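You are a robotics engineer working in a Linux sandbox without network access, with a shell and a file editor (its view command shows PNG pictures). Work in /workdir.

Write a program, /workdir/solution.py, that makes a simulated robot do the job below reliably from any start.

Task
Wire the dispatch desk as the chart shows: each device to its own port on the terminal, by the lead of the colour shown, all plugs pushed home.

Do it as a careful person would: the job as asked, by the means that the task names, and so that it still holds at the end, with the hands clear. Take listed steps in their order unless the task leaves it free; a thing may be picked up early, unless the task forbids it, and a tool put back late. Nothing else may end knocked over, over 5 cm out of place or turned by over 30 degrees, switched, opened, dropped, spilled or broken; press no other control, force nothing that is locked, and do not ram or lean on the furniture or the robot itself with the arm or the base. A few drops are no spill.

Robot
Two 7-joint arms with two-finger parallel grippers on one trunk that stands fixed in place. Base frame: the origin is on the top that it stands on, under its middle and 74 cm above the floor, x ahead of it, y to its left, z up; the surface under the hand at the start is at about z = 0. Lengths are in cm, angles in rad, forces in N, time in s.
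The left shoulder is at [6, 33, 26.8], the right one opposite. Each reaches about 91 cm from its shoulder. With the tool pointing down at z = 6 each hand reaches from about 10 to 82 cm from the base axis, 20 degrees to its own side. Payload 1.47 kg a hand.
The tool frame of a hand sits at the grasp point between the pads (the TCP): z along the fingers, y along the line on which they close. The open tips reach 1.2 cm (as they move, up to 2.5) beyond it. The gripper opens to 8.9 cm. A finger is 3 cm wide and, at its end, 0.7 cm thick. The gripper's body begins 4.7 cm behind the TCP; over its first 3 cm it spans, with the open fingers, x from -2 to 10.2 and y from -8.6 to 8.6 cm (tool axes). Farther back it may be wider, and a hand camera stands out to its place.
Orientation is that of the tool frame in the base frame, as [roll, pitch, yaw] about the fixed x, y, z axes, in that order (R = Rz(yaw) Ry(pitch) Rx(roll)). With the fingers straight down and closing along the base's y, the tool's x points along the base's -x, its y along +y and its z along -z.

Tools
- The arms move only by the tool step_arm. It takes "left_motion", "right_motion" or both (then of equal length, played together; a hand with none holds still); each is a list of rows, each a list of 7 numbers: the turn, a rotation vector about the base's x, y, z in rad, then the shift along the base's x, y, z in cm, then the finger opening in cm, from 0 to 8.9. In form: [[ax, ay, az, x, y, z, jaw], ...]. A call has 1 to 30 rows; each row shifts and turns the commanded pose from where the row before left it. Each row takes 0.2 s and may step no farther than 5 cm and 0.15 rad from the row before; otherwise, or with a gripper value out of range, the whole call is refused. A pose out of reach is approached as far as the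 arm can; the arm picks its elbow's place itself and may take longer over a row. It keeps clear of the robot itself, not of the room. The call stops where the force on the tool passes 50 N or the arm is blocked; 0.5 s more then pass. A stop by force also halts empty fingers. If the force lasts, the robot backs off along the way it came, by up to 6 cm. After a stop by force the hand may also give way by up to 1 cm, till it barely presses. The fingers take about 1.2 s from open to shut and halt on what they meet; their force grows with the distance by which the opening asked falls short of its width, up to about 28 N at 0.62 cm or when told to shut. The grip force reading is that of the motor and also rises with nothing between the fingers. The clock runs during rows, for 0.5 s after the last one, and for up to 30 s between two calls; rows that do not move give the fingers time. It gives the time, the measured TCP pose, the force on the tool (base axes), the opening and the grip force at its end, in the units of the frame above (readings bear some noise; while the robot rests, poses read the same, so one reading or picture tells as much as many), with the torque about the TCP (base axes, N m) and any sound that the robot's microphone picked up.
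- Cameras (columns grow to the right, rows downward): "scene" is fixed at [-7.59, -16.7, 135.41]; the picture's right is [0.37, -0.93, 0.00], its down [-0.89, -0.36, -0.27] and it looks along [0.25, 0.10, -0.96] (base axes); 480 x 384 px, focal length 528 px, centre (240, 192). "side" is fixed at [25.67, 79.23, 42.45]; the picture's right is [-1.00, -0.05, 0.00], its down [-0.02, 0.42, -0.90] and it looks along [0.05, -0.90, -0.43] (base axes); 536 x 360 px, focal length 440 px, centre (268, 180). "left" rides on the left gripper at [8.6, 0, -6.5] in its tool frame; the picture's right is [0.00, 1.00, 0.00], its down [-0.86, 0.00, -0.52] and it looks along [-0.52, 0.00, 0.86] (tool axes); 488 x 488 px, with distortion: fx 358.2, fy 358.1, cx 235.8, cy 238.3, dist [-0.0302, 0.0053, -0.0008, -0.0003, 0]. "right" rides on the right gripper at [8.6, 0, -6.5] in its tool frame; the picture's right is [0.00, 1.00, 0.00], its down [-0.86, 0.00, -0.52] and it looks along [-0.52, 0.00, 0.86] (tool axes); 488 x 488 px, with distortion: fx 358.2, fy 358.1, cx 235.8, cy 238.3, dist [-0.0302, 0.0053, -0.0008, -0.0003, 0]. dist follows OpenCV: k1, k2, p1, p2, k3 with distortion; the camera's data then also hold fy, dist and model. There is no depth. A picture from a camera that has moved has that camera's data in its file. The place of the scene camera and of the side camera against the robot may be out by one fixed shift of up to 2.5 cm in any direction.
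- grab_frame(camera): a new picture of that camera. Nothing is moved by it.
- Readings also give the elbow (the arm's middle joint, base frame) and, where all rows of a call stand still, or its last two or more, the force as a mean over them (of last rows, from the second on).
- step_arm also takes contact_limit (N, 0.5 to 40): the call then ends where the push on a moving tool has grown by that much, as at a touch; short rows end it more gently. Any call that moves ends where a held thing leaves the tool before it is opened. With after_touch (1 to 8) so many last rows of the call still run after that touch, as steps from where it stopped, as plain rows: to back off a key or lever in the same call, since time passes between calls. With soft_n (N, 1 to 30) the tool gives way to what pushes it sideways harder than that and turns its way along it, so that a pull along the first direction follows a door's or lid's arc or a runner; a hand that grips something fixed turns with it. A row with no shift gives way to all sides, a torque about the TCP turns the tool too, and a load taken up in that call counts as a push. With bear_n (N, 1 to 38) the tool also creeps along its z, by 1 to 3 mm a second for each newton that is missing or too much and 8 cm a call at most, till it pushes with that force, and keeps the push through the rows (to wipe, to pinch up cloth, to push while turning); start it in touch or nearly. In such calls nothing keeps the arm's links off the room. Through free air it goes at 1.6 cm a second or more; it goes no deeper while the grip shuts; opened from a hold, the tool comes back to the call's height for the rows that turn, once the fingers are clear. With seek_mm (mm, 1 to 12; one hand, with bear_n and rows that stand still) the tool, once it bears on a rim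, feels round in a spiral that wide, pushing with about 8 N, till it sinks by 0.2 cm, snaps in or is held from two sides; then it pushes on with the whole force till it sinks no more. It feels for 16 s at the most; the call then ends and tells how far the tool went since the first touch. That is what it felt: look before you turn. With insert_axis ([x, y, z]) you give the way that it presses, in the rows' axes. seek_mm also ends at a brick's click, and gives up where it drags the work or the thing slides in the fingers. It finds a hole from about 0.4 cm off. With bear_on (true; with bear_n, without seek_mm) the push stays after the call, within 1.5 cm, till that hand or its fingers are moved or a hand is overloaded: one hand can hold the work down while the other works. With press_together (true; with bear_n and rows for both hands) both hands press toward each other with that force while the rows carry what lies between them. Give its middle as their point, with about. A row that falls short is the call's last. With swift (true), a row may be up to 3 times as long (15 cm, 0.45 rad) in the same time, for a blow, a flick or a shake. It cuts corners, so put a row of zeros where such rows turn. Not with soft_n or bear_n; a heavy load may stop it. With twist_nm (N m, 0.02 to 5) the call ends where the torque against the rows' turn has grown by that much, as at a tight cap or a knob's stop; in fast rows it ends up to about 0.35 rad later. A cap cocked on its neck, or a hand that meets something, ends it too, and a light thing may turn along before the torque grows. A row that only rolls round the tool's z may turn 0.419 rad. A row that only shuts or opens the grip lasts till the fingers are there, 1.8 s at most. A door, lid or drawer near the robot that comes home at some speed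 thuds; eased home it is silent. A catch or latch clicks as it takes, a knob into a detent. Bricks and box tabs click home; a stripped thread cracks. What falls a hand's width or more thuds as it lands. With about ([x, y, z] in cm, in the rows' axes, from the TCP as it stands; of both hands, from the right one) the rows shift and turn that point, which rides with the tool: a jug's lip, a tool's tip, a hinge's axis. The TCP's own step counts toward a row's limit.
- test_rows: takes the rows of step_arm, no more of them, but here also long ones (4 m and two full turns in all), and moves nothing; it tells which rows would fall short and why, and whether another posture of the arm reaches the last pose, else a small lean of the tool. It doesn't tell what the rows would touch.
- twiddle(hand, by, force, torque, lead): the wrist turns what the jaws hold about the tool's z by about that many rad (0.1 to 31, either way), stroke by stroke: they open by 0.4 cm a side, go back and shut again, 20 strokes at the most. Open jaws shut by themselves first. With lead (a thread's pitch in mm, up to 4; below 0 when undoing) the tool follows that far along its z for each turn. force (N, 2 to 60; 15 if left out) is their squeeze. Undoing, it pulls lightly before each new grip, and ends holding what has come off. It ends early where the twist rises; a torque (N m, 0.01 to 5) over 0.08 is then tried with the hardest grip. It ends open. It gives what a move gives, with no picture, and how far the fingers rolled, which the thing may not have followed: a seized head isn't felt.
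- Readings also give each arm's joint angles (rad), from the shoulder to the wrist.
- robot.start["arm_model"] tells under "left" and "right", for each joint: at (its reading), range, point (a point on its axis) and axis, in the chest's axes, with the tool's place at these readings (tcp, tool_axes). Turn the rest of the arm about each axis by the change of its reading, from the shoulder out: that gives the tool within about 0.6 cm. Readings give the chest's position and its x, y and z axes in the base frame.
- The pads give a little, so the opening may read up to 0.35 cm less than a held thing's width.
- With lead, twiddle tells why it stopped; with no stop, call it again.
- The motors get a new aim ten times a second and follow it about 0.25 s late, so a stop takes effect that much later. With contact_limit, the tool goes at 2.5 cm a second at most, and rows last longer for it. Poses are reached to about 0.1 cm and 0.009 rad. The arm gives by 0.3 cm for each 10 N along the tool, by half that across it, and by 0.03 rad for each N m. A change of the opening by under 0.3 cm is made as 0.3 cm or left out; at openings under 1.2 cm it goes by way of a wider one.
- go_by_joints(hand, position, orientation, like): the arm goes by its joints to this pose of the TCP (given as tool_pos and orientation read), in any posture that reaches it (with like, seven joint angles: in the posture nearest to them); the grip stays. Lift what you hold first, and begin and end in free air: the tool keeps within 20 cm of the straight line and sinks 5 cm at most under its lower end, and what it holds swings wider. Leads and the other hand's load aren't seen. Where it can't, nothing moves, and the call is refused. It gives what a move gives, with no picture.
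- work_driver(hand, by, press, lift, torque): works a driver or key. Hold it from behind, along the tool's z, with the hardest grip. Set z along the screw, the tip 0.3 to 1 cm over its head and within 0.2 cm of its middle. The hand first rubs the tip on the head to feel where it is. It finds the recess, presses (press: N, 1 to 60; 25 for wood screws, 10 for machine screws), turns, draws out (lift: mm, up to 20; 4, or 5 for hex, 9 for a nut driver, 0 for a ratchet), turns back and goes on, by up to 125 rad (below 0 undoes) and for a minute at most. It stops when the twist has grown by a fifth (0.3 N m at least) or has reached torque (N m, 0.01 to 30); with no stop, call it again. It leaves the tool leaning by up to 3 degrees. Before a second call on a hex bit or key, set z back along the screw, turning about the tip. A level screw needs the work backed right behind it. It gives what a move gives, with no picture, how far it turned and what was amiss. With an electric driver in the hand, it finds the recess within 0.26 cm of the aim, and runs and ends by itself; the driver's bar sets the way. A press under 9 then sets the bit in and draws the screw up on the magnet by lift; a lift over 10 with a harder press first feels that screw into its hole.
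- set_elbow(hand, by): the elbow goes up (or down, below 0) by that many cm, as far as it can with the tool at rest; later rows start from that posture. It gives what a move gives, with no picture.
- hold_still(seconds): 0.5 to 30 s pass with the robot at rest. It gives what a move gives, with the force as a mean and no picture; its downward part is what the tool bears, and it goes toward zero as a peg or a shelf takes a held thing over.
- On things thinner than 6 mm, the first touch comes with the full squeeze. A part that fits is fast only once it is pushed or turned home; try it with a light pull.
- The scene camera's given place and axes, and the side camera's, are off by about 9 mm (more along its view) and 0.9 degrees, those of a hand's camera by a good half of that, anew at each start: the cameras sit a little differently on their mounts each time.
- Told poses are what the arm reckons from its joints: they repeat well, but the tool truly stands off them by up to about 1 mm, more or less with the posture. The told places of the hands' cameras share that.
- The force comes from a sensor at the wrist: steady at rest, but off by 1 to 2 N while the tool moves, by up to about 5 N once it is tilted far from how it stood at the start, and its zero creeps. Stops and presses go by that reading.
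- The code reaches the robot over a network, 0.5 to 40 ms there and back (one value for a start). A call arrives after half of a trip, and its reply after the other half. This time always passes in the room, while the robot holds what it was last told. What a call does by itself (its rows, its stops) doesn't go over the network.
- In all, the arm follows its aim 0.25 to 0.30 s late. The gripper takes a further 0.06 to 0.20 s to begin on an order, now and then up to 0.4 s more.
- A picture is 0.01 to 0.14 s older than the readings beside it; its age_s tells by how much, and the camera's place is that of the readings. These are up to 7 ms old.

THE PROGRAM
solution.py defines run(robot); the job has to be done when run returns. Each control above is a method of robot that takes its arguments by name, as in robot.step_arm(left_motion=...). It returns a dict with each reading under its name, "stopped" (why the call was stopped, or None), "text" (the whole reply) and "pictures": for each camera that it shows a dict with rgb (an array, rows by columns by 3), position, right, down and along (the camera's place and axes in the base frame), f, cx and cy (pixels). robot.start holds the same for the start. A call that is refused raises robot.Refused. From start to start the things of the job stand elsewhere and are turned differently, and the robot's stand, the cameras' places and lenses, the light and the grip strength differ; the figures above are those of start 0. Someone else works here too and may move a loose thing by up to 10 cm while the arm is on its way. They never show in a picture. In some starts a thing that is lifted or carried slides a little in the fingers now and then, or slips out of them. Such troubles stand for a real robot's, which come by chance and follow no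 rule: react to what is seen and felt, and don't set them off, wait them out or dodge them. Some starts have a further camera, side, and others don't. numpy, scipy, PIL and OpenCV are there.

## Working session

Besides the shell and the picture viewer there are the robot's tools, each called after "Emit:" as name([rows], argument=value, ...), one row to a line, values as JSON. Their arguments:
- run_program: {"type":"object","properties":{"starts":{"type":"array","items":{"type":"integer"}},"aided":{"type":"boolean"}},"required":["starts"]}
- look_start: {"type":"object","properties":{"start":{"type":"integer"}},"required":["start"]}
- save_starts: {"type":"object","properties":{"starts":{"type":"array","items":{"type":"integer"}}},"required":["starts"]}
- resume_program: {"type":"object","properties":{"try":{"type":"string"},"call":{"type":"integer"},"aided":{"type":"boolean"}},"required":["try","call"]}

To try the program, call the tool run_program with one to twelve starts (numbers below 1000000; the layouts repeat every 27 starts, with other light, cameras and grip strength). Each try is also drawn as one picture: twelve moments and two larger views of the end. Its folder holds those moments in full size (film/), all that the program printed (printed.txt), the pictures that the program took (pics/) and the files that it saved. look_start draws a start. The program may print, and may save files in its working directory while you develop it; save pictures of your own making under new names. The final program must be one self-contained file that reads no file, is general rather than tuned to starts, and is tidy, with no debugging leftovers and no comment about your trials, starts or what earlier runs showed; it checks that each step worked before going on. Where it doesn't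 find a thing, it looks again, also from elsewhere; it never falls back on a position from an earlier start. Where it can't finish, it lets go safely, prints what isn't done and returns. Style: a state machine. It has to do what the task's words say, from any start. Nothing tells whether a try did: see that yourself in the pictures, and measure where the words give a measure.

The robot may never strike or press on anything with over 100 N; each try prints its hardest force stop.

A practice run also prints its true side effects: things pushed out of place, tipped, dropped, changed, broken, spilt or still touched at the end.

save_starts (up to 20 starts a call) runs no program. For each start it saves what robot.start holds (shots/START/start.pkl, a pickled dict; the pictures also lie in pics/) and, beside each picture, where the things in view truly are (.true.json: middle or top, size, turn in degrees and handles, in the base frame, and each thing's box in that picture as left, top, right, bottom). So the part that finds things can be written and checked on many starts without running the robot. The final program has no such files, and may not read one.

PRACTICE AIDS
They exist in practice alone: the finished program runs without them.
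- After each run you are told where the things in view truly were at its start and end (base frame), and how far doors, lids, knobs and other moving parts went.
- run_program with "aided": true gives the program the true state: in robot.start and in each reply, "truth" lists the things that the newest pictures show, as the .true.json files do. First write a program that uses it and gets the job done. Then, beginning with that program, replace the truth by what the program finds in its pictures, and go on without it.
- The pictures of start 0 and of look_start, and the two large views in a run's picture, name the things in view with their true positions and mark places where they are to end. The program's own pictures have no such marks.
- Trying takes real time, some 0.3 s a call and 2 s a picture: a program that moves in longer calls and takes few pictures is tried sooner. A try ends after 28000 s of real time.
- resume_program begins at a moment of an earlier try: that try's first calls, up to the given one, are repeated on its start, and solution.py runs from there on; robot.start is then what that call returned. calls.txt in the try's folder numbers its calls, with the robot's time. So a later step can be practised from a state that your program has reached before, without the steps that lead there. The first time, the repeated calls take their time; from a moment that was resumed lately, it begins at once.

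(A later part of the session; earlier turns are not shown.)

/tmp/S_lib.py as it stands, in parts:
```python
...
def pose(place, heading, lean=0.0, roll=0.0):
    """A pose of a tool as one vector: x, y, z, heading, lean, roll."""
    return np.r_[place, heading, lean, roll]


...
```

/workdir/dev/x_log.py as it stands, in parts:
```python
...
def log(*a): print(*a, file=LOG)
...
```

Emit:
run_program(starts=[72,74,53,34,35,37,39,40,43,44,57,60])

```text
start 72: the program ran to its end; ended at 2352 s after 1415 calls; force stops 1, the hardest at 50 N; side effects: none; picture: runs/025_start72/film.png
truly, at the start (base frame, cm): blue lead middle [27.9, -1.4, 0.5]; blue plug middle [28.7, 22.0, 0.8], turned -2.0 degrees; blue plug middle [26.7, -24.7, 0.8], turned 178.0 degrees; green lead middle [17.5, -24.6, 0.3]; green plug middle [14.7, -6.8, 0.8], turned 9.0 degrees; green plug middle [20.3, -42.3, 0.8], turned -171.0 degrees; red lead middle [27.7, 9.6, 0.3]; red plug middle [23.3, 26.5, 0.8], turned 4.0 degrees; red plug middle [33.9, -7.0, 0.8], turned -164.0 degrees; white lead middle [28.6, -17.5, 0.3]; white plug middle [24.0, 1.4, 0.8], turned 14.0 degrees; white plug middle [31.3, -36.5, 0.8], turned -176.0 degrees; yellow lead middle [27.9, 29.3, 0.3]; yellow plug middle [23.1, 48.4, 0.8], turned 14.0 degrees; yellow plug middle [32.8, 10.3, 0.8], turned -166.0 degrees; wiring chart middle [62.9, -3.5, 13.3], turned -91.0 degrees
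truly, at the end (base frame, cm): blue lead middle [28.7, 18.4, 1.3]; blue plug middle [37.4, 31.6, 3.4], turned -93.0 degrees; blue plug middle [37.4, 1.6, 3.4], turned -90.0 degrees; green lead middle [28.1, 12.0, 1.8]; green plug middle [37.4, 17.0, 3.4], turned -91.0 degrees; green plug middle [37.4, 5.2, 3.5], turned -90.0 degrees; red lead middle [29.2, -8.4, 2.6]; red plug middle [37.4, -1.9, 3.4], turned -92.0 degrees; red plug middle [37.4, -18.9, 3.4], turned -93.0 degrees; white lead middle [29.8, -14.9, 1.6]; white plug middle [37.4, -5.6, 3.5], turned -90.0 degrees; white plug middle [37.4, -28.9, 3.4], turned -93.0 degrees; yellow lead middle [31.5, -24.3, 2.7]; yellow plug middle [37.7, -9.2, 3.4], turned -90.0 degrees; yellow plug middle [37.6, -39.5, 3.4], turned -90.0 degrees
All plugs are home.
rpL16 bpR16 wIR bpL16 wIL !nosnap !check>press !press>check bpL22 bpR16 bcR bpR22 bcR bpR bcR bpR16 bcL bpR22 bpL16 bpR22 !grip>release bpR22 bpL !grip>release bpL !grip>release bpL16 !grip>release bcR !grip>release bpL16 !grip>release bpR16 gpL bpR bpR22 gcL bpR bpR16 bpL bpR28 ypR16 gpR16 rIR ycL ypR ypR rIL bIL bIR !stop bIR !stop bIL !stop bIR !stop bcR bIR yIR yIL gIL gIR clock 2352 real 7127

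start 74: the program ran to its end; ended at 1079 s after 624 calls; force stops 0; side effects: none; picture: runs/025_start74/film.png
truly, at the start (base frame, cm): blue lead middle [36.0, -18.9, 0.3]; blue plug middle [36.0, 4.6, 0.8], turned 0.0 degrees; blue plug middle [36.0, -42.3, 0.8], turned 180.0 degrees; green lead middle [26.2, -43.6, 0.3]; green plug middle [20.5, -26.7, 0.8], turned 19.0 degrees; green plug middle [32.0, -60.7, 0.8], turned -161.0 degrees; red lead middle [32.3, -1.0, 0.3]; red plug middle [30.0, 16.8, 0.8], turned 9.0 degrees; red plug middle [33.7, -18.9, 0.8], turned -179.0 degrees; white lead middle [32.9, -42.8, 0.3]; white plug middle [26.2, -24.5, 0.8], turned 20.0 degrees; white plug middle [39.6, -61.1, 0.8], turned -160.0 degrees; yellow lead middle [12.3, 2.5, 0.3]; yellow plug middle [10.2, 22.0, 0.8], turned 6.0 degrees; yellow plug middle [14.3, -17.0, 0.8], turned -174.0 degrees; wiring chart middle [63.9, -13.2, 13.3], turned -91.0 degrees
truly, at the end (base frame, cm): blue lead middle [27.6, 6.9, 1.4]; blue plug middle [37.4, 21.5, 3.4], turned -89.0 degrees; blue plug middle [37.4, -8.3, 3.4], turned -91.0 degrees; green lead middle [28.1, 2.0, 1.7]; green plug middle [37.4, 7.1, 3.4], turned -91.0 degrees; green plug middle [37.4, -4.8, 3.4], turned -90.0 degrees; red lead middle [28.6, -19.6, 1.6]; red plug middle [37.4, -12.0, 3.4], turned -91.0 degrees; red plug middle [37.4, -28.9, 3.4], turned -92.0 degrees; white lead middle [28.8, -26.8, 1.7]; white plug middle [37.5, -15.6, 3.4], turned -89.0 degrees; white plug middle [37.4, -39.0, 3.4], turned -91.0 degrees; yellow lead middle [31.4, -34.3, 2.7]; yellow plug middle [37.7, -19.2, 3.4], turned -90.0 degrees; yellow plug middle [37.7, -49.4, 3.4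], turned -91.0 degrees
All plugs are home.
rcL rpL16 wpL wcR bpL28 gpR16 rcR bIL bIR gIL gIR rIR rIL wIR !plan>plan wIL !nosnap !check>press !press>check yIR ypR16 ypR16 yIL clock 1079 real 3154

start 53: the program ran to its end; ended at 886 s after 492 calls; force stops 0; side effects: none; picture: runs/025_start53/film.png
truly, at the start (base frame, cm): blue lead middle [32.0, -22.3, 0.3]; blue plug middle [32.9, 0.9, 0.8], turned -4.0 degrees; blue plug middle [34.5, -45.6, 0.8], turned -167.0 degrees; green lead middle [26.2, -36.5, 0.3]; green plug middle [21.5, -19.1, 0.8], turned 16.0 degrees; green plug middle [31.5, -53.8, 0.8], turned -158.0 degrees; red lead middle [33.2, 6.1, 0.3]; red plug middle [33.1, 24.0, 0.8], turned 0.0 degrees; red plug middle [33.3, -11.8, 0.8], turned -180.0 degrees; white lead middle [20.3, -28.4, 0.3]; white plug middle [15.6, -9.5, 0.8], turned 14.0 degrees; white plug middle [25.0, -47.3, 0.8], turned -166.0 degrees; yellow lead middle [10.0, 2.0, 0.3]; yellow plug middle [7.5, -17.5, 0.8], turned 173.0 degrees; spares box middle [65.0, -58.0, 3.0], turned -86.0 degrees; wiring chart middle [63.6, -11.1, 13.3], turned -91.0 degrees
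truly, at the end (base frame, cm): blue lead middle [27.6, 6.7, 1.7]; blue plug middle [37.4, 21.5, 3.4], turned -90.0 degrees; blue plug middle [37.4, -8.5, 3.4], turned -88.0 degrees; green lead middle [28.2, 2.2, 1.7]; green plug middle [37.4, 7.1, 3.4], turned -92.0 degrees; green plug middle [37.4, -4.8, 3.4], turned -89.0 degrees; red lead middle [28.6, -19.6, 1.6]; red plug middle [37.4, -12.0, 3.4], turned -90.0 degrees; red plug middle [37.3, -29.0, 3.4], turned -91.0 degrees; white lead middle [28.9, -26.9, 1.6]; white plug middle [37.5, -15.6, 3.4], turned -89.0 degrees; white plug middle [37.5, -39.0, 3.4], turned -90.0 degrees; yellow lead middle [31.4, -34.3, 2.8]; yellow plug middle [37.6, -19.2, 3.4], turned -90.0 degrees; yellow plug middle [37.6, -49.5, 3.4], turned -90.0 degrees
All plugs are home.
bpL16 rcR gpR ycR !plan>plan gpR gIL gIR bIL bIR rIR rIL wIR wIR yIR yIL clock 886 real 2765

start 34: the program ran to its end; ended at 828 s after 457 calls; force stops 3, the hardest at 52 N; side effects: none; picture: runs/025_start34/film.png
truly, at the start (base frame, cm): blue lead middle [30.4, -14.0, 0.3]; blue plug middle [29.1, 9.4, 0.8], turned 3.0 degrees; blue plug middle [31.6, -37.4, 0.8], turned -177.0 degrees; green lead middle [31.2, -42.2, 0.3]; green plug middle [28.4, -24.5, 0.8], turned 9.0 degrees; green plug middle [34.0, -59.9, 0.8], turned -171.0 degrees; red lead middle [13.9, 1.1, 0.6]; red plug middle [10.2, 18.5, 0.8], turned 11.0 degrees; red plug middle [21.3, -15.1, 0.9], turned -141.0 degrees; white lead middle [18.0, -25.6, 0.3]; white plug middle [17.1, -6.2, 0.8], turned 3.0 degrees; white plug middle [19.0, -45.1, 0.8], turned -177.0 degrees; yellow lead middle [22.4, 8.0, 0.3]; yellow plug middle [19.9, 27.5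, 0.8], turned 7.0 degrees; yellow plug middle [25.0, -11.5, 0.8], turned -173.0 degrees; wiring chart middle [63.5, -13.7, 13.3], turned -91.0 degrees
truly, at the end (base frame, cm): blue lead middle [27.6, 6.9, 1.3]; blue plug middle [37.4, 21.4, 3.4], turned -88.0 degrees; blue plug middle [37.4, -8.4, 3.4], turned -91.0 degrees; green lead middle [28.1, 1.8, 1.7]; green plug middle [37.4, 7.1, 3.4], turned -92.0 degrees; green plug middle [37.4, -4.8, 3.4], turned -88.0 degrees; red lead middle [28.7, -19.6, 1.5]; red plug middle [37.4, -12.0, 3.3], turned -90.0 degrees; red plug middle [37.4, -29.0, 3.4], turned -91.0 degrees; white lead middle [28.8, -26.8, 1.8]; white plug middle [37.5, -15.6, 3.4], turned -90.0 degrees; white plug middle [37.5, -39.0, 3.4], turned -91.0 degrees; yellow lead middle [31.4, -34.2, 2.3]; yellow plug middle [37.6, -19.2, 3.4], turned -89.0 degrees; yellow plug middle [37.6, -49.4, 3.4], turned -92.0 degrees
All plugs are home.
wpL16 ypR bIL bIR gIL gIR yIR yIL rIR rIL !nosnap !check>press !press>check !check>press !press>check !check>press !press>check wIR wIL clock 828 real 2519

start 35: the program ran to its end; ended at 1140 s after 634 calls; force stops 0; side effects: none; picture: runs/025_start35/film.png
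truly, at the start (base frame, cm): blue lead middle [34.7, -10.7, 0.3]; blue plug middle [35.0, 12.6, 0.8], turned -2.0 degrees; blue plug middle [34.5, -34.1, 0.8], turned 174.0 degrees; green lead middle [33.1, -23.2, 0.3]; green plug middle [34.7, -5.4, 0.8], turned -8.0 degrees; green plug middle [32.5, -41.1, 0.8], turned 177.0 degrees; red lead middle [30.8, 24.1, 0.3]; red plug middle [36.0, 41.3, 0.8], turned -17.0 degrees; red plug middle [25.4, 7.0, 0.8], turned 163.0 degrees; white lead middle [20.5, -24.2, 0.3]; white plug middle [24.7, -5.2, 0.8], turned -12.0 degrees; white plug middle [16.4, -43.2, 0.8], turned 168.0 degrees; yellow lead middle [19.5, 24.5, 0.3]; yellow plug middle [19.3, 44.1, 0.8], turned 1.0 degrees; yellow plug middle [19.7, 4.9, 0.8], turned -179.0 degrees; wiring chart middle [63.8, -0.7, 13.3], turned -87.0 degrees
truly, at the end (base frame, cm): blue lead middle [27.6, 16.8, 1.4]; blue plug middle [37.4, 31.5, 3.4], turned -90.0 degrees; blue plug middle [37.4, 1.6, 3.4], turned -90.0 degrees; green lead middle [28.1, 12.3, 1.7]; green plug middle [37.4, 17.1, 3.4], turned -92.0 degrees; green plug middle [37.4, 5.2, 3.4], turned -89.0 degrees; red lead middle [28.7, -9.7, 1.6]; red plug middle [37.4, -2.0, 3.4], turned -90.0 degrees; red plug middle [37.4, -19.0, 3.4], turned -90.0 degrees; white lead middle [28.9, -16.8, 1.6]; white plug middle [37.5, -5.6, 3.4], turned -90.0 degrees; white plug middle [37.5, -29.0, 3.4], turned -90.0 degrees; yellow lead middle [31.3, -24.2, 2.7]; yellow plug middle [37.7, -9.2, 3.4], turned -90.0 degrees; yellow plug middle [37.6, -39.4, 3.4], turned -91.0 degrees
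All plugs are home.
gcR wpR16 bpL22 gpR !grip>release rpL22 rpL bIL bIR rIL ypR16 rIL !insert>aim !plan>plan gpR22 gpL22 gIL gIR wpR wIR wIL yIR yIL clock 1140 real 3242

start 37: the program ran to its end; ended at 668 s after 389 calls; force stops 0; side effects: none; picture: runs/025_start37/film.png
truly, at the start (base frame, cm): blue lead middle [29.2, 3.5, 0.3]; blue plug middle [27.5, 26.9, 0.8], turned 4.0 degrees; blue plug middle [30.9, -19.9, 0.8], turned -176.0 degrees; green lead middle [17.8, -27.3, 0.3]; green plug middle [17.4, -9.4, 0.8], turned 1.0 degrees; green plug middle [18.2, -45.3, 0.8], turned -179.0 degrees; red lead middle [14.5, 14.2, 0.3]; red plug middle [15.7, 32.1, 0.8], turned -4.0 degrees; red plug middle [13.3, -3.8, 0.8], turned 176.0 degrees; white lead middle [28.2, -24.7, 0.3]; white plug middle [24.0, -5.7, 0.8], turned 12.0 degrees; white plug middle [32.4, -43.7, 0.8], turned -168.0 degrees; yellow lead middle [22.4, 24.1, 0.3]; yellow plug middle [25.0, 43.6, 0.8], turned -8.0 degrees; yellow plug middle [19.7, 4.7, 0.8], turned 172.0 degrees; wiring chart middle [62.9, 0.6, 13.3], turned -85.0 degrees
truly, at the end (base frame, cm): blue lead middle [27.5, 16.8, 1.4]; blue plug middle [37.3, 31.4, 3.4], turned -88.0 degrees; blue plug middle [37.4, 1.7, 3.4], turned -92.0 degrees; green lead middle [28.1, 12.2, 1.7]; green plug middle [37.4, 17.1, 3.4], turned -92.0 degrees; green plug middle [37.4, 5.2, 3.4], turned -90.0 degrees; red lead middle [28.6, -9.7, 2.0]; red plug middle [37.4, -2.0, 3.4], turned -90.0 degrees; red plug middle [37.4, -18.9, 3.4], turned -91.0 degrees; white lead middle [28.9, -16.9, 1.5]; white plug middle [37.4, -5.6, 3.4], turned -89.0 degrees; white plug middle [37.5, -29.0, 3.4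], turned -90.0 degrees; yellow lead middle [31.4, -24.3, 2.6]; yellow plug middle [37.6, -9.2, 3.4], turned -90.0 degrees; yellow plug middle [37.7, -39.4, 3.4], turned -91.0 degrees
All plugs are home.
bIL bIR wIL wIR !plan>plan gpL16 yIR yIL rIR rIL gIL gIR clock 668 real 2098

start 39: the program ran to its end; ended at 840 s after 487 calls; force stops 0; side effects: none; picture: runs/025_start39/film.png
truly, at the start (base frame, cm): blue lead middle [32.6, -7.6, 0.3]; blue plug middle [32.3, 15.9, 0.8], turned 1.0 degrees; blue plug middle [32.9, -31.0, 0.8], turned -179.0 degrees; green lead middle [18.6, -20.0, 0.3]; green plug middle [16.5, -2.2, 0.8], turned 7.0 degrees; green plug middle [20.7, -37.9, 0.8], turned -173.0 degrees; red lead middle [18.2, 10.9, 0.8]; red plug middle [14.2, 28.4, 0.8], turned 10.0 degrees; red plug middle [20.7, -6.9, 0.8], turned -170.0 degrees; white lead middle [30.9, -25.1, 0.3]; white plug middle [33.9, -5.9, 0.8], turned -9.0 degrees; white plug middle [27.8, -44.3, 0.8], turned 171.0 degrees; yellow lead middle [22.8, 25.5, 0.3]; yellow plug middle [26.1, 44.9, 0.8], turned -10.0 degrees; yellow plug middle [19.6, 6.1, 0.8], turned 170.0 degrees; wiring chart middle [64.0, -4.7, 13.3], turned -87.0 degrees
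truly, at the end (base frame, cm): blue lead middle [27.7, 16.9, 1.4]; blue plug middle [37.4, 31.5, 3.4], turned -90.0 degrees; blue plug middle [37.4, 1.6, 3.4], turned -90.0 degrees; green lead middle [28.1, 12.0, 1.9]; green plug middle [37.4, 17.1, 3.4], turned -91.0 degrees; green plug middle [37.4, 5.2, 3.5], turned -90.0 degrees; red lead middle [28.8, -10.3, 2.0]; red plug middle [37.4, -1.9, 3.4], turned -92.0 degrees; red plug middle [37.4, -19.0, 3.4], turned -90.0 degrees; white lead middle [29.1, -16.6, 1.4]; white plug middle [37.4, -5.6, 3.5], turned -91.0 degrees; white plug middle [37.5, -29.0, 3.4], turned -91.0 degrees; yellow lead middle [31.4, -24.3, 2.8]; yellow plug middle [37.7, -9.2, 3.4], turned -90.0 degrees; yellow plug middle [37.7, -39.4, 3.4], turned -91.0 degrees
All plugs are home.
bpL16 wIR bIL wIL bIL rIR ycL rIL !grip>release rcR rIL gIL gIR ypL16 yIR yIL clock 840 real 2546

start 40: the program ran to its end; ended at 936 s after 538 calls; force stops 1, the hardest at 50 N; side effects: none; picture: runs/025_start40/film.png
truly, at the start (base frame, cm): blue lead middle [32.2, 7.8, 0.3]; blue plug middle [31.4, 31.0, 0.8], turned 3.0 degrees; blue plug middle [33.8, -15.5, 0.8], turned -176.0 degrees; green lead middle [17.6, -27.3, 0.3]; green plug middle [21.1, -9.8, 0.8], turned -11.0 degrees; green plug middle [14.0, -44.9, 0.8], turned 169.0 degrees; red lead middle [26.1, 27.2, 0.4]; red plug middle [28.1, 44.9, 0.8], turned -7.0 degrees; red plug middle [24.5, 9.3, 0.8], turned 174.0 degrees; white lead middle [32.6, -16.7, 0.3]; white plug middle [31.7, 2.7, 0.8], turned 3.0 degrees; white plug middle [33.9, -36.2, 0.8], turned -177.0 degrees; yellow lead middle [27.8, 30.0, 0.4]; yellow plug middle [23.2, 48.9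, 0.8], turned 7.0 degrees; yellow plug middle [34.7, 11.6, 0.8], turned -159.0 degrees; wiring chart middle [62.9, -1.6, 13.3], turned -92.0 degrees
truly, at the end (base frame, cm): blue lead middle [27.5, 16.8, 1.4]; blue plug middle [37.4, 31.4, 3.4], turned -88.0 degrees; blue plug middle [37.4, 1.7, 3.4], turned -91.0 degrees; green lead middle [28.1, 12.0, 1.8]; green plug middle [37.4, 17.0, 3.4], turned -90.0 degrees; green plug middle [37.4, 5.2, 3.5], turned -90.0 degrees; red lead middle [28.6, -9.8, 1.9]; red plug middle [37.4, -2.0, 3.4], turned -91.0 degrees; red plug middle [37.4, -19.0, 3.4], turned -90.0 degrees; white lead middle [28.9, -16.9, 1.6]; white plug middle [37.5, -5.6, 3.4], turned -89.0 degrees; white plug middle [37.4, -29.0, 3.5], turned -90.0 degrees; yellow lead middle [31.5, -24.5, 2.7]; yellow plug middle [37.6, -9.2, 3.4], turned -90.0 degrees; yellow plug middle [37.6, -39.5, 3.4], turned -91.0 degrees
All plugs are home.
wcR ypR28 rpL rpL16 bIL bIR wIR wIL yIR yIL !grip>release ycR yIL gIR !stop gIL gIR rIR rIL clock 936 real 2694

start 43: the program ran to its end; ended at 2408 s after 1653 calls; force stops 0; side effects: none; picture: runs/025_start43/film.png
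truly, at the start (base frame, cm): blue lead middle [32.8, -2.6, 0.3]; blue plug middle [35.9, 20.6, 0.8], turned -8.0 degrees; blue plug middle [29.7, -25.9, 0.8], turned 172.0 degrees; green lead middle [16.0, -15.5, 0.3]; green plug middle [10.2, 1.4, 0.8], turned 19.0 degrees; green plug middle [21.7, -32.6, 0.8], turned -161.0 degrees; red lead middle [36.0, 26.4, 0.5]; red plug middle [41.6, 43.5, 0.8], turned -14.0 degrees; red plug middle [32.7, 8.6, 1.0], turned 167.0 degrees; white lead middle [35.8, -20.7, 0.3]; white plug middle [36.1, -1.3, 0.8], turned -1.0 degrees; white plug middle [35.6, -40.2, 0.8], turned 179.0 degrees; yellow lead middle [29.2, 13.3, 0.3]; yellow plug middle [35.1, 32.0, 0.8], turned -18.0 degrees; yellow plug middle [23.2, -5.4, 0.8], turned 162.0 degrees; wiring chart middle [62.8, -1.2, 13.3], turned -87.0 degrees
truly, at the end (base frame, cm): blue lead middle [28.0, 16.0, 1.2]; blue plug middle [37.4, 31.6, 3.4], turned -93.0 degrees; blue plug middle [37.4, 1.6, 3.3], turned -90.0 degrees; green lead middle [29.4, 8.9, 1.5]; green plug middle [37.4, 17.1, 3.4], turned -91.0 degrees; green plug middle [35.4, 5.3, 1.4], turned -147.0 degrees; red lead middle [29.8, -7.1, 1.8]; red plug middle [37.4, -2.0, 3.3], turned -90.0 degrees; red plug middle [37.4, -18.9, 3.4], turned -94.0 degrees; white lead middle [32.0, -14.3, 2.0]; white plug middle [37.4, -5.6, 3.4], turned -89.0 degrees; white plug middle [37.4, -28.9, 3.4], turned -93.0 degrees; yellow lead middle [31.6, -23.3, 2.6]; yellow plug middle [37.7, -9.2, 3.4], turned -90.0 degrees; yellow plug middle [37.6, -39.4, 3.4], turned -92.0 degrees
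Not done: no plug is home in the sockets for green at y = 5
gpL22 rpR16 bcR wpR28 wcR ypR bcL wIR wIL rIR ypR !grip>release ypL !grip>release ypL16 !grip>release ypR !grip>release ycL !grip>release ypR16 !grip>release bcL ycL !grip>release ycR ypL28 !grip>release ypL28 !grip>release ycR !grip>release ypL16 !grip>release ycL !grip>release ypL rIL !grip>release rcR rIL gIL ypR !grip>release ypR28 !grip>release bcL yIR bcR bpL bcL !grip>release bcL bpL bpR bcL gIR bIL bIL yIL gIL !approach>look gIR !approach>look gIL !approach>look gIR !approach>look gIL !approach>look gIR !approach>look gIL !approach>look gIR !approach>look gIL !approach>look gIR !approach>look gIL !approach>look gIR !approach>look gcR !grip>release gcL !grip>release gIL !approach>look gcR !approach>look gIR !approach>look gcR !grip>release gcL gcL !grip>release gcR gpL28 !grip>release gcL !grip>release gcR !grip>release gIL !approach>look !plan>finish clock 2408 real 6513

start 44: the program ran to its end; ended at 852 s after 468 calls; force stops 0; side effects: none; picture: runs/025_start44/film.png
truly, at the start (base frame, cm): blue lead middle [30.4, -6.0, 0.3]; blue plug middle [32.1, 17.4, 0.8], turned -4.0 degrees; blue plug middle [28.6, -29.3, 0.8], turned 176.0 degrees; green lead middle [31.8, -36.9, 0.3]; green plug middle [34.1, -19.1, 0.8], turned -7.0 degrees; green plug middle [29.5, -54.7, 0.8], turned 173.0 degrees; red lead middle [31.7, 16.0, 0.5]; red plug middle [32.6, 33.9, 0.8], turned 1.0 degrees; red plug middle [33.5, -1.9, 0.8], turned -179.0 degrees; white lead middle [20.9, -18.0, 0.3]; white plug middle [27.0, 0.5, 0.8], turned -18.0 degrees; white plug middle [14.9, -36.5, 0.8], turned 162.0 degrees; yellow lead middle [19.9, 13.2, 0.3]; yellow plug middle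 [22.0, 32.7, 0.8], turned -6.0 degrees; yellow plug middle [17.9, -6.4, 0.8], turned 174.0 degrees; wiring chart middle [62.8, -3.0, 13.3], turned -90.0 degrees
truly, at the end (base frame, cm): blue lead middle [27.6, 16.9, 1.4]; blue plug middle [37.4, 31.5, 3.4], turned -88.0 degrees; blue plug middle [37.4, 1.6, 3.4], turned -90.0 degrees; green lead middle [28.1, 12.1, 1.9]; green plug middle [37.4, 17.1, 3.4], turned -91.0 degrees; green plug middle [37.4, 5.2, 3.5], turned -90.0 degrees; red lead middle [28.5, -10.3, 1.6]; red plug middle [37.4, -2.0, 3.4], turned -89.0 degrees; red plug middle [37.4, -19.0, 3.4], turned -91.0 degrees; white lead middle [28.8, -16.9, 2.0]; white plug middle [37.5, -5.6, 3.4], turned -90.0 degrees; white plug middle [37.5, -29.0, 3.4], turned -90.0 degrees; yellow lead middle [31.4, -24.3, 2.6]; yellow plug middle [37.6, -9.2, 3.4], turned -89.0 degrees; yellow plug middle [37.7, -39.4, 3.4], turned -91.0 degrees
All plugs are home.
wpL16 rpR16 rpR bIL bIR gpR gIL rIL gIR rIR yIR yIR wIR wIL clock 852 real 2419

start 57: the program ran to its end; ended at 955 s after 535 calls; force stops 4, the hardest at 51 N; side effects: none; picture: runs/025_start57/film.png
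truly, at the start (base frame, cm): blue lead middle [32.5, 3.3, 0.3]; blue plug middle [35.9, 26.5, 0.8], turned -8.0 degrees; blue plug middle [29.1, -19.9, 0.8], turned 172.0 degrees; green lead middle [15.1, -14.8, 0.3]; green plug middle [15.3, 3.0, 0.8], turned -1.0 degrees; green plug middle [14.8, -32.7, 0.8], turned 179.0 degrees; red lead middle [26.0, 27.8, 0.3]; red plug middle [26.9, 45.7, 0.8], turned -3.0 degrees; red plug middle [25.1, 9.9, 0.8], turned 177.0 degrees; white lead middle [20.3, -22.7, 0.3]; white plug middle [25.9, -4.0, 0.8], turned -18.0 degrees; white plug middle [14.0, -41.1, 0.8], turned 155.0 degrees; yellow lead middle [22.1, 28.5, 0.3]; yellow plug middle [23.0, 48.2, 0.8], turned -2.0 degrees; yellow plug middle [21.3, 8.9, 0.8], turned 178.0 degrees; wiring chart middle [62.8, -1.8, 13.3], turned -87.0 degrees
truly, at the end (base frame, cm): blue lead middle [27.6, 17.0, 1.4]; blue plug middle [37.4, 31.5, 3.4], turned -89.0 degrees; blue plug middle [37.4, 1.6, 3.5], turned -91.0 degrees; green lead middle [28.1, 12.0, 1.9]; green plug middle [37.4, 17.0, 3.4], turned -90.0 degrees; green plug middle [37.4, 5.2, 3.5], turned -90.0 degrees; red lead middle [28.4, -9.9, 1.1]; red plug middle [37.4, -2.0, 3.4], turned -91.0 degrees; red plug middle [36.8, -19.1, 2.6], turned -87.0 degrees; white lead middle [29.0, -16.2, 1.6]; white plug middle [37.5, -5.6, 3.4], turned -90.0 degrees; white plug middle [37.5, -29.0, 3.4], turned -90.0 degrees; yellow lead middle [31.3, -24.2, 2.6]; yellow plug middle [37.6, -9.2, 3.5], turned -90.0 degrees; yellow plug middle [37.7, -39.4, 3.4], turned -91.0 degrees
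Not done: no plug is home in the sockets for red at y = -19
bcR !plan>plan !plan>plan rIR !nosnap !check>press !press>check !check>press !press>check !check>press !press>check bcL rIL wpR16 wIR bcR wIL !nosnap !check>press !press>check yIR bIL bIR gIL gIR yIL clock 955 real 3172

start 60: the program ran to its end; ended at 827 s after 494 calls; force stops 0; side effects: none; picture: runs/025_start60/film.png
truly, at the start (base frame, cm): blue lead middle [33.5, -7.8, 0.3]; blue plug middle [34.0, 15.6, 0.8], turned -1.0 degrees; blue plug middle [32.9, -31.2, 0.8], turned 179.0 degrees; green lead middle [13.8, -12.4, 0.3]; green plug middle [7.6, 4.3, 0.8], turned 21.0 degrees; green plug middle [20.1, -29.3, 0.8], turned -159.0 degrees; red lead middle [31.3, 31.9, 0.3]; red plug middle [35.6, 49.3, 0.8], turned -14.0 degrees; red plug middle [27.0, 14.5, 0.8], turned 166.0 degrees; white lead middle [24.9, -22.7, 0.3]; white plug middle [25.1, -3.2, 0.8], turned 0.0 degrees; white plug middle [24.7, -42.1, 0.8], turned 180.0 degrees; yellow lead middle [18.1, 23.2, 0.3]; yellow plug middle [22.9, 42.2, 0.8], turned -14.0 degrees; yellow plug middle [13.3, 4.1, 0.8], turned 166.0 degrees; wiring chart middle [62.4, 2.7, 13.3], turned -91.0 degrees
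truly, at the end (base frame, cm): blue lead middle [27.6, 21.9, 1.4]; blue plug middle [37.4, 36.5, 3.4], turned -89.0 degrees; blue plug middle [37.4, 6.6, 3.4], turned -90.0 degrees; green lead middle [28.1, 16.9, 1.7]; green plug middle [37.4, 22.1, 3.4], turned -91.0 degrees; green plug middle [37.4, 10.1, 3.4], turned -88.0 degrees; red lead middle [28.6, -4.8, 1.8]; red plug middle [37.4, 3.0, 3.4], turned -90.0 degrees; red plug middle [37.4, -14.0, 3.4], turned -90.0 degrees; white lead middle [28.9, -11.9, 1.6]; white plug middle [37.5, -0.6, 3.4], turned -89.0 degrees; white plug middle [37.4, -24.0, 3.5], turned -90.0 degrees; yellow lead middle [31.4, -19.3, 2.8]; yellow plug middle [37.6, -4.2, 3.4], turned -90.0 degrees; yellow plug middle [37.7, -34.5, 3.4], turned -90.0 degrees
All plugs are home.
gpR16 bpL16 bpR wIL wIL rIR rIL bIL bIR !plan>plan gpL16 gIL gIR ypR22 yIR yIL clock 827 real 2377
```

```bash
cd /workdir; cat > dev/ins.sh <<'E'
#!/bin/bash
# ins.sh run move nlines: from the aim on
f=/workdir/runs/$1/log.txt; n=$(grep -n "MOVE $2 " $f | cut -d: -f1)
sed -n "$n,\$p" $f | sed -n '/== aim/,$p' | grep -v "go_by_joints\|stops so far[^']*'\]$" | sed "s/ q\[[^]]*\]//; s/{.contact_limit.: \([0-9.]*\)}/CL\1/; s/, 'insert_axis.*}/}/; s/stopped in row \([0-9]*\) ([a-z]* hand): /STOP\1 /g; s/the force on the tool changed by.*/touch/; s/; the commanded pose.*//; s/ ([0-9]*s)$//; s/^ *//; s/'stops so far[^']*', //" | grep -v '^\["STOP\|^\[.STOP' | head -$3 | cut -c1-${W:-150}
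E
bash dev/ins.sh 025_start57 4 62
```

```text
== aim
#81 [146.2] r [32.31, -18.97, 5.56] h-0.4 l13.6 r0.1 F[-0.2, -0.4, 0.4] w1.73 CL6 
pic p025_right_aim
fit red q0.94 [ 33.59 -18.99   3.11] d [ 0.2   0.   -0.23] [-0.25 -4.14 -0.15]
== insert
#83 [148.2] r [35.16, -18.97, 5.85] h-0.3 l9.3 r-0.1 F[-0.2, -0.2, 0.2] w1.73 CL6 
#84 [161.2] r [36.5, -18.85, 6.25] h-2.1 l0.6 r-0.3 F[-2.1, -0.9, 0.1] w1.66 {'bear_n': 25, 'seek_mm': 5} STOP5 it sank and bears again, or is held fr
['the right tool went since the first touch: [0.68, 0.06, 0.41]', 'STOP5 it sank and bears again, or is held from two sides
#85 [164.8] r [36.72, -18.89, 6.12] h-1.3 l-1.0 r-0.5 F[0.1, -0.1, -1.7] w1.66 CL38.0 STOP16 the force on the tool passed its limit at 50 N (the readi
== release
#86 [165.7] r [36.72, -18.89, 6.12] h-1.3 l-1.0 r-0.5 F[-0.6, -0.5, 0.6] w2.4  
#87 [166.5] r [36.72, -18.89, 6.11] h-1.3 l-1.0 r-0.5 F[-0.4, -0.6, 0.4] w2.4  
#88 [168.3] r [36.69, -18.86, 13.21] h-1.3 l-1.0 r-0.5 F[-0.1, -0.3, 0.2] w2.4  
== check
#89 [169.4] r [36.68, -18.91, 25.0] h-1.4 l-0.9 r-0.4 F[-0.4, -0.3, 0.5] w2.4  
#91 [171.7] r [34.87, -18.99, 15.98] h-0.2 l0.1 r0.0 F[0.1, -0.6, 0.5] w6.46  
pic p026_right_check
fit red q1.00 [ 36.99 -18.97   3.33] d [-0.47  0.03  0.02] [-0.34  1.1  -0.87]
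== press
#93 [173.2] r [35.73, -18.97, 10.33] h-0.1 l16.0 r-0.0 F[-0.2, -0.4, 0.6] w2.37  
#94 [177.3] r [35.8, -19.0, 3.37] h-0.1 l16.0 r0.1 F[-0.1, -0.2, 0.6] w2.37 CL4 
#95 [178.5] r [35.79, -18.99, 3.37] h-0.1 l16.0 r0.1 F[-0.1, -0.1, 0.5] w1.66  
#96 [179.5] r [35.79, -18.99, 3.37] h-0.1 l16.0 r0.1 F[-0.2, 0.1, 0.5] w1.66  
#97 [182.1] r [36.02, -19.0, 3.08] h0.7 l15.2 r-0.3 F[-31.2, 0.2, 8.1] w1.66 {'bear_n': 32} 
#98 [186.1] r [36.46, -19.02, 2.85] h1.1 l15.1 r-0.3 F[-1.5, -0.5, 3.1] w1.66 CL38.0 STOP18 the force on the tool passed its limit at 51 N (the readin
#99 [187.0] r [36.46, -19.02, 2.85] h1.1 l15.1 r-0.3 F[-0.2, -0.4, 0.5] w2.43  
#100 [187.8] r [36.46, -19.02, 2.85] h1.1 l15.1 r-0.3 F[-0.2, -0.3, 0.6] w2.43  
#101 [189.6] r [36.41, -19.04, 9.86] h1.1 l15.1 r-0.3 F[-0.2, -0.5, 0.4] w2.43  
== check
#102 [190.9] r [36.4, -19.08, 25.0] h1.1 l15.1 r-0.3 F[-0.2, 0.1, 0.2] w2.43  
#104 [193.1] r [34.94, -18.98, 15.96] h0.0 l-0.2 r-0.1 F[-0.3, -0.5, 0.6] w6.43  
pic p027_right_check
fit red q1.00 [ 36.98 -19.07   3.27] d [-0.48 -0.07 -0.04] [-0.22  0.95  1.19]
== press
#106 [194.6] r [33.38, -19.04, 10.35] h-0.1 l15.9 r0.2 F[0.0, -0.3, 0.6] w2.43  
#107 [198.8] r [33.38, -18.99, 3.33] h-0.1 l15.8 r0.2 F[-0.2, -0.4, 0.7] w2.43 CL4 
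#108 [200.2] r [33.41, -18.99, 3.34] h-0.1 l15.8 r0.2 F[0.2, -0.1, 0.7] w0.7  
#109 [201.1] r [33.4, -18.99, 3.34] h-0.1 l15.8 r0.2 F[0.5, -0.2, 0.7] w0.7  
#110 [203.7] r [33.49, -19.04, 2.78] h0.8 l14.6 r-0.4 F[-32.5, 0.2, 12.5] w0.7 {'bear_n': 32} 
#111 [205.4] r [33.49, -19.04, 2.83] h0.7 l14.3 r-0.3 F[-1.7, -0.5, 3.5] w0.7 CL38.0 STOP6 the force on the tool passed its limit at 51 N (the reading
#112 [206.6] r [33.54, -19.03, 2.8] h0.7 l14.4 r-0.4 F[-1.2, -1.0, 5.2] w2.37  
#113 [207.3] r [33.54, -19.03, 2.8] h0.7 l14.4 r-0.4 F[-1.2, -0.8, 5.3] w2.37  
#114 [209.1] r [33.49, -19.03, 9.79] h0.8 l14.4 r-0.3 F[-0.3, -0.2, 0.2] w2.4  
== check
#115 [210.5] r [33.42, -19.03, 24.95] h0.8 l14.4 r-0.3 F[-0.1, -0.2, 0.6] w2.4  
#117 [213.2] r [34.89, -18.95, 16.02] h0.1 l0.1 r0.0 F[-0.3, -0.4, 0.5] w6.46  
pic p028_right_check
fit red q1.00 [ 36.92 -19.06   3.23] d [-0.54 -0.06 -0.08] [-0.39  1.7   0.59]
== press
#119 [215.2] r [35.7, -19.01, 11.37] h-0.1 l15.9 r0.1 F[-0.1, -0.1, 0.5] w2.37  
#120 [219.2] r [35.7, -18.94, 4.35] h-0.1 l15.9 r0.1 F[-0.1, -0.2, 0.6] w2.37 CL4 
#121 [220.3] r [35.68, -18.95, 4.34] h-0.1 l15.9 r0.1 F[-0.8, -0.5, 0.8] w1.66  
#122 [221.3] r [35.68, -18.95, 4.34] h-0.1 l15.9 r0.1 F[-0.6, -0.4, 0.6] w1.66  
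#123 [223.9] r [36.07, -18.99, 3.98] h0.5 l14.7 r-0.4 F[-30.3, 0.4, 10.5] w1.66 {'bear_n': 32} 
#124 [228.4] r [36.92, -19.03, 3.39] h0.7 l13.1 r-0.8 F[-1.7, -2.1, 4.1] w1.66 CL38.0 STOP20 the force on the tool passed its limit at 51 N (the readi
#125 [229.4] r [36.92, -19.02, 3.38] h0.7 l13.1 r-0.8 F[-0.3, -0.4, 0.3] w2.37  
#126 [230.1] r [36.92, -19.02, 3.39] h0.7 l13.1 r-0.8 F[-0.2, -0.3, 0.4] w2.37  
#127 [231.9] r [36.84, -19.07, 10.35] h0.7 l12.9 r-0.6 F[-2.7, -0.1, -0.4] w2.37  
== check
#128 [233.3] r [36.9, -19.01, 25.03] h0.7 l13.2 r-0.7 F[-0.2, -0.4, 0.2] w2.37  
#130 [235.5] r [34.93, -19.0, 15.95] h0.2 l-0.1 r0.1 F[-0.1, -0.4, 0.6] w6.46  
pic p029_right_check
```

```bash
cd /workdir && ls && wc -l src/*.py && ls runs 2>/dev/null | tail -20
```

```text
dev
pics
runs
shots
solution.py
src
start0
   82 src/a_head.py
  143 src/b_view.py
  151 src/c_rig.py
  122 src/d_sockets.py
  396 src/e_leads.py
  111 src/f_model.py
  362 src/g_plan.py
  372 src/h_job.py
 1739 total
022_start32
022_start33
022_start45
022_start47
022_start49
022_start50
023_start47
024_start47
025_start34
025_start35
025_start37
025_start39
025_start40
025_start43
025_start44
025_start53
025_start57
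025_start60
025_start72
025_start74
```

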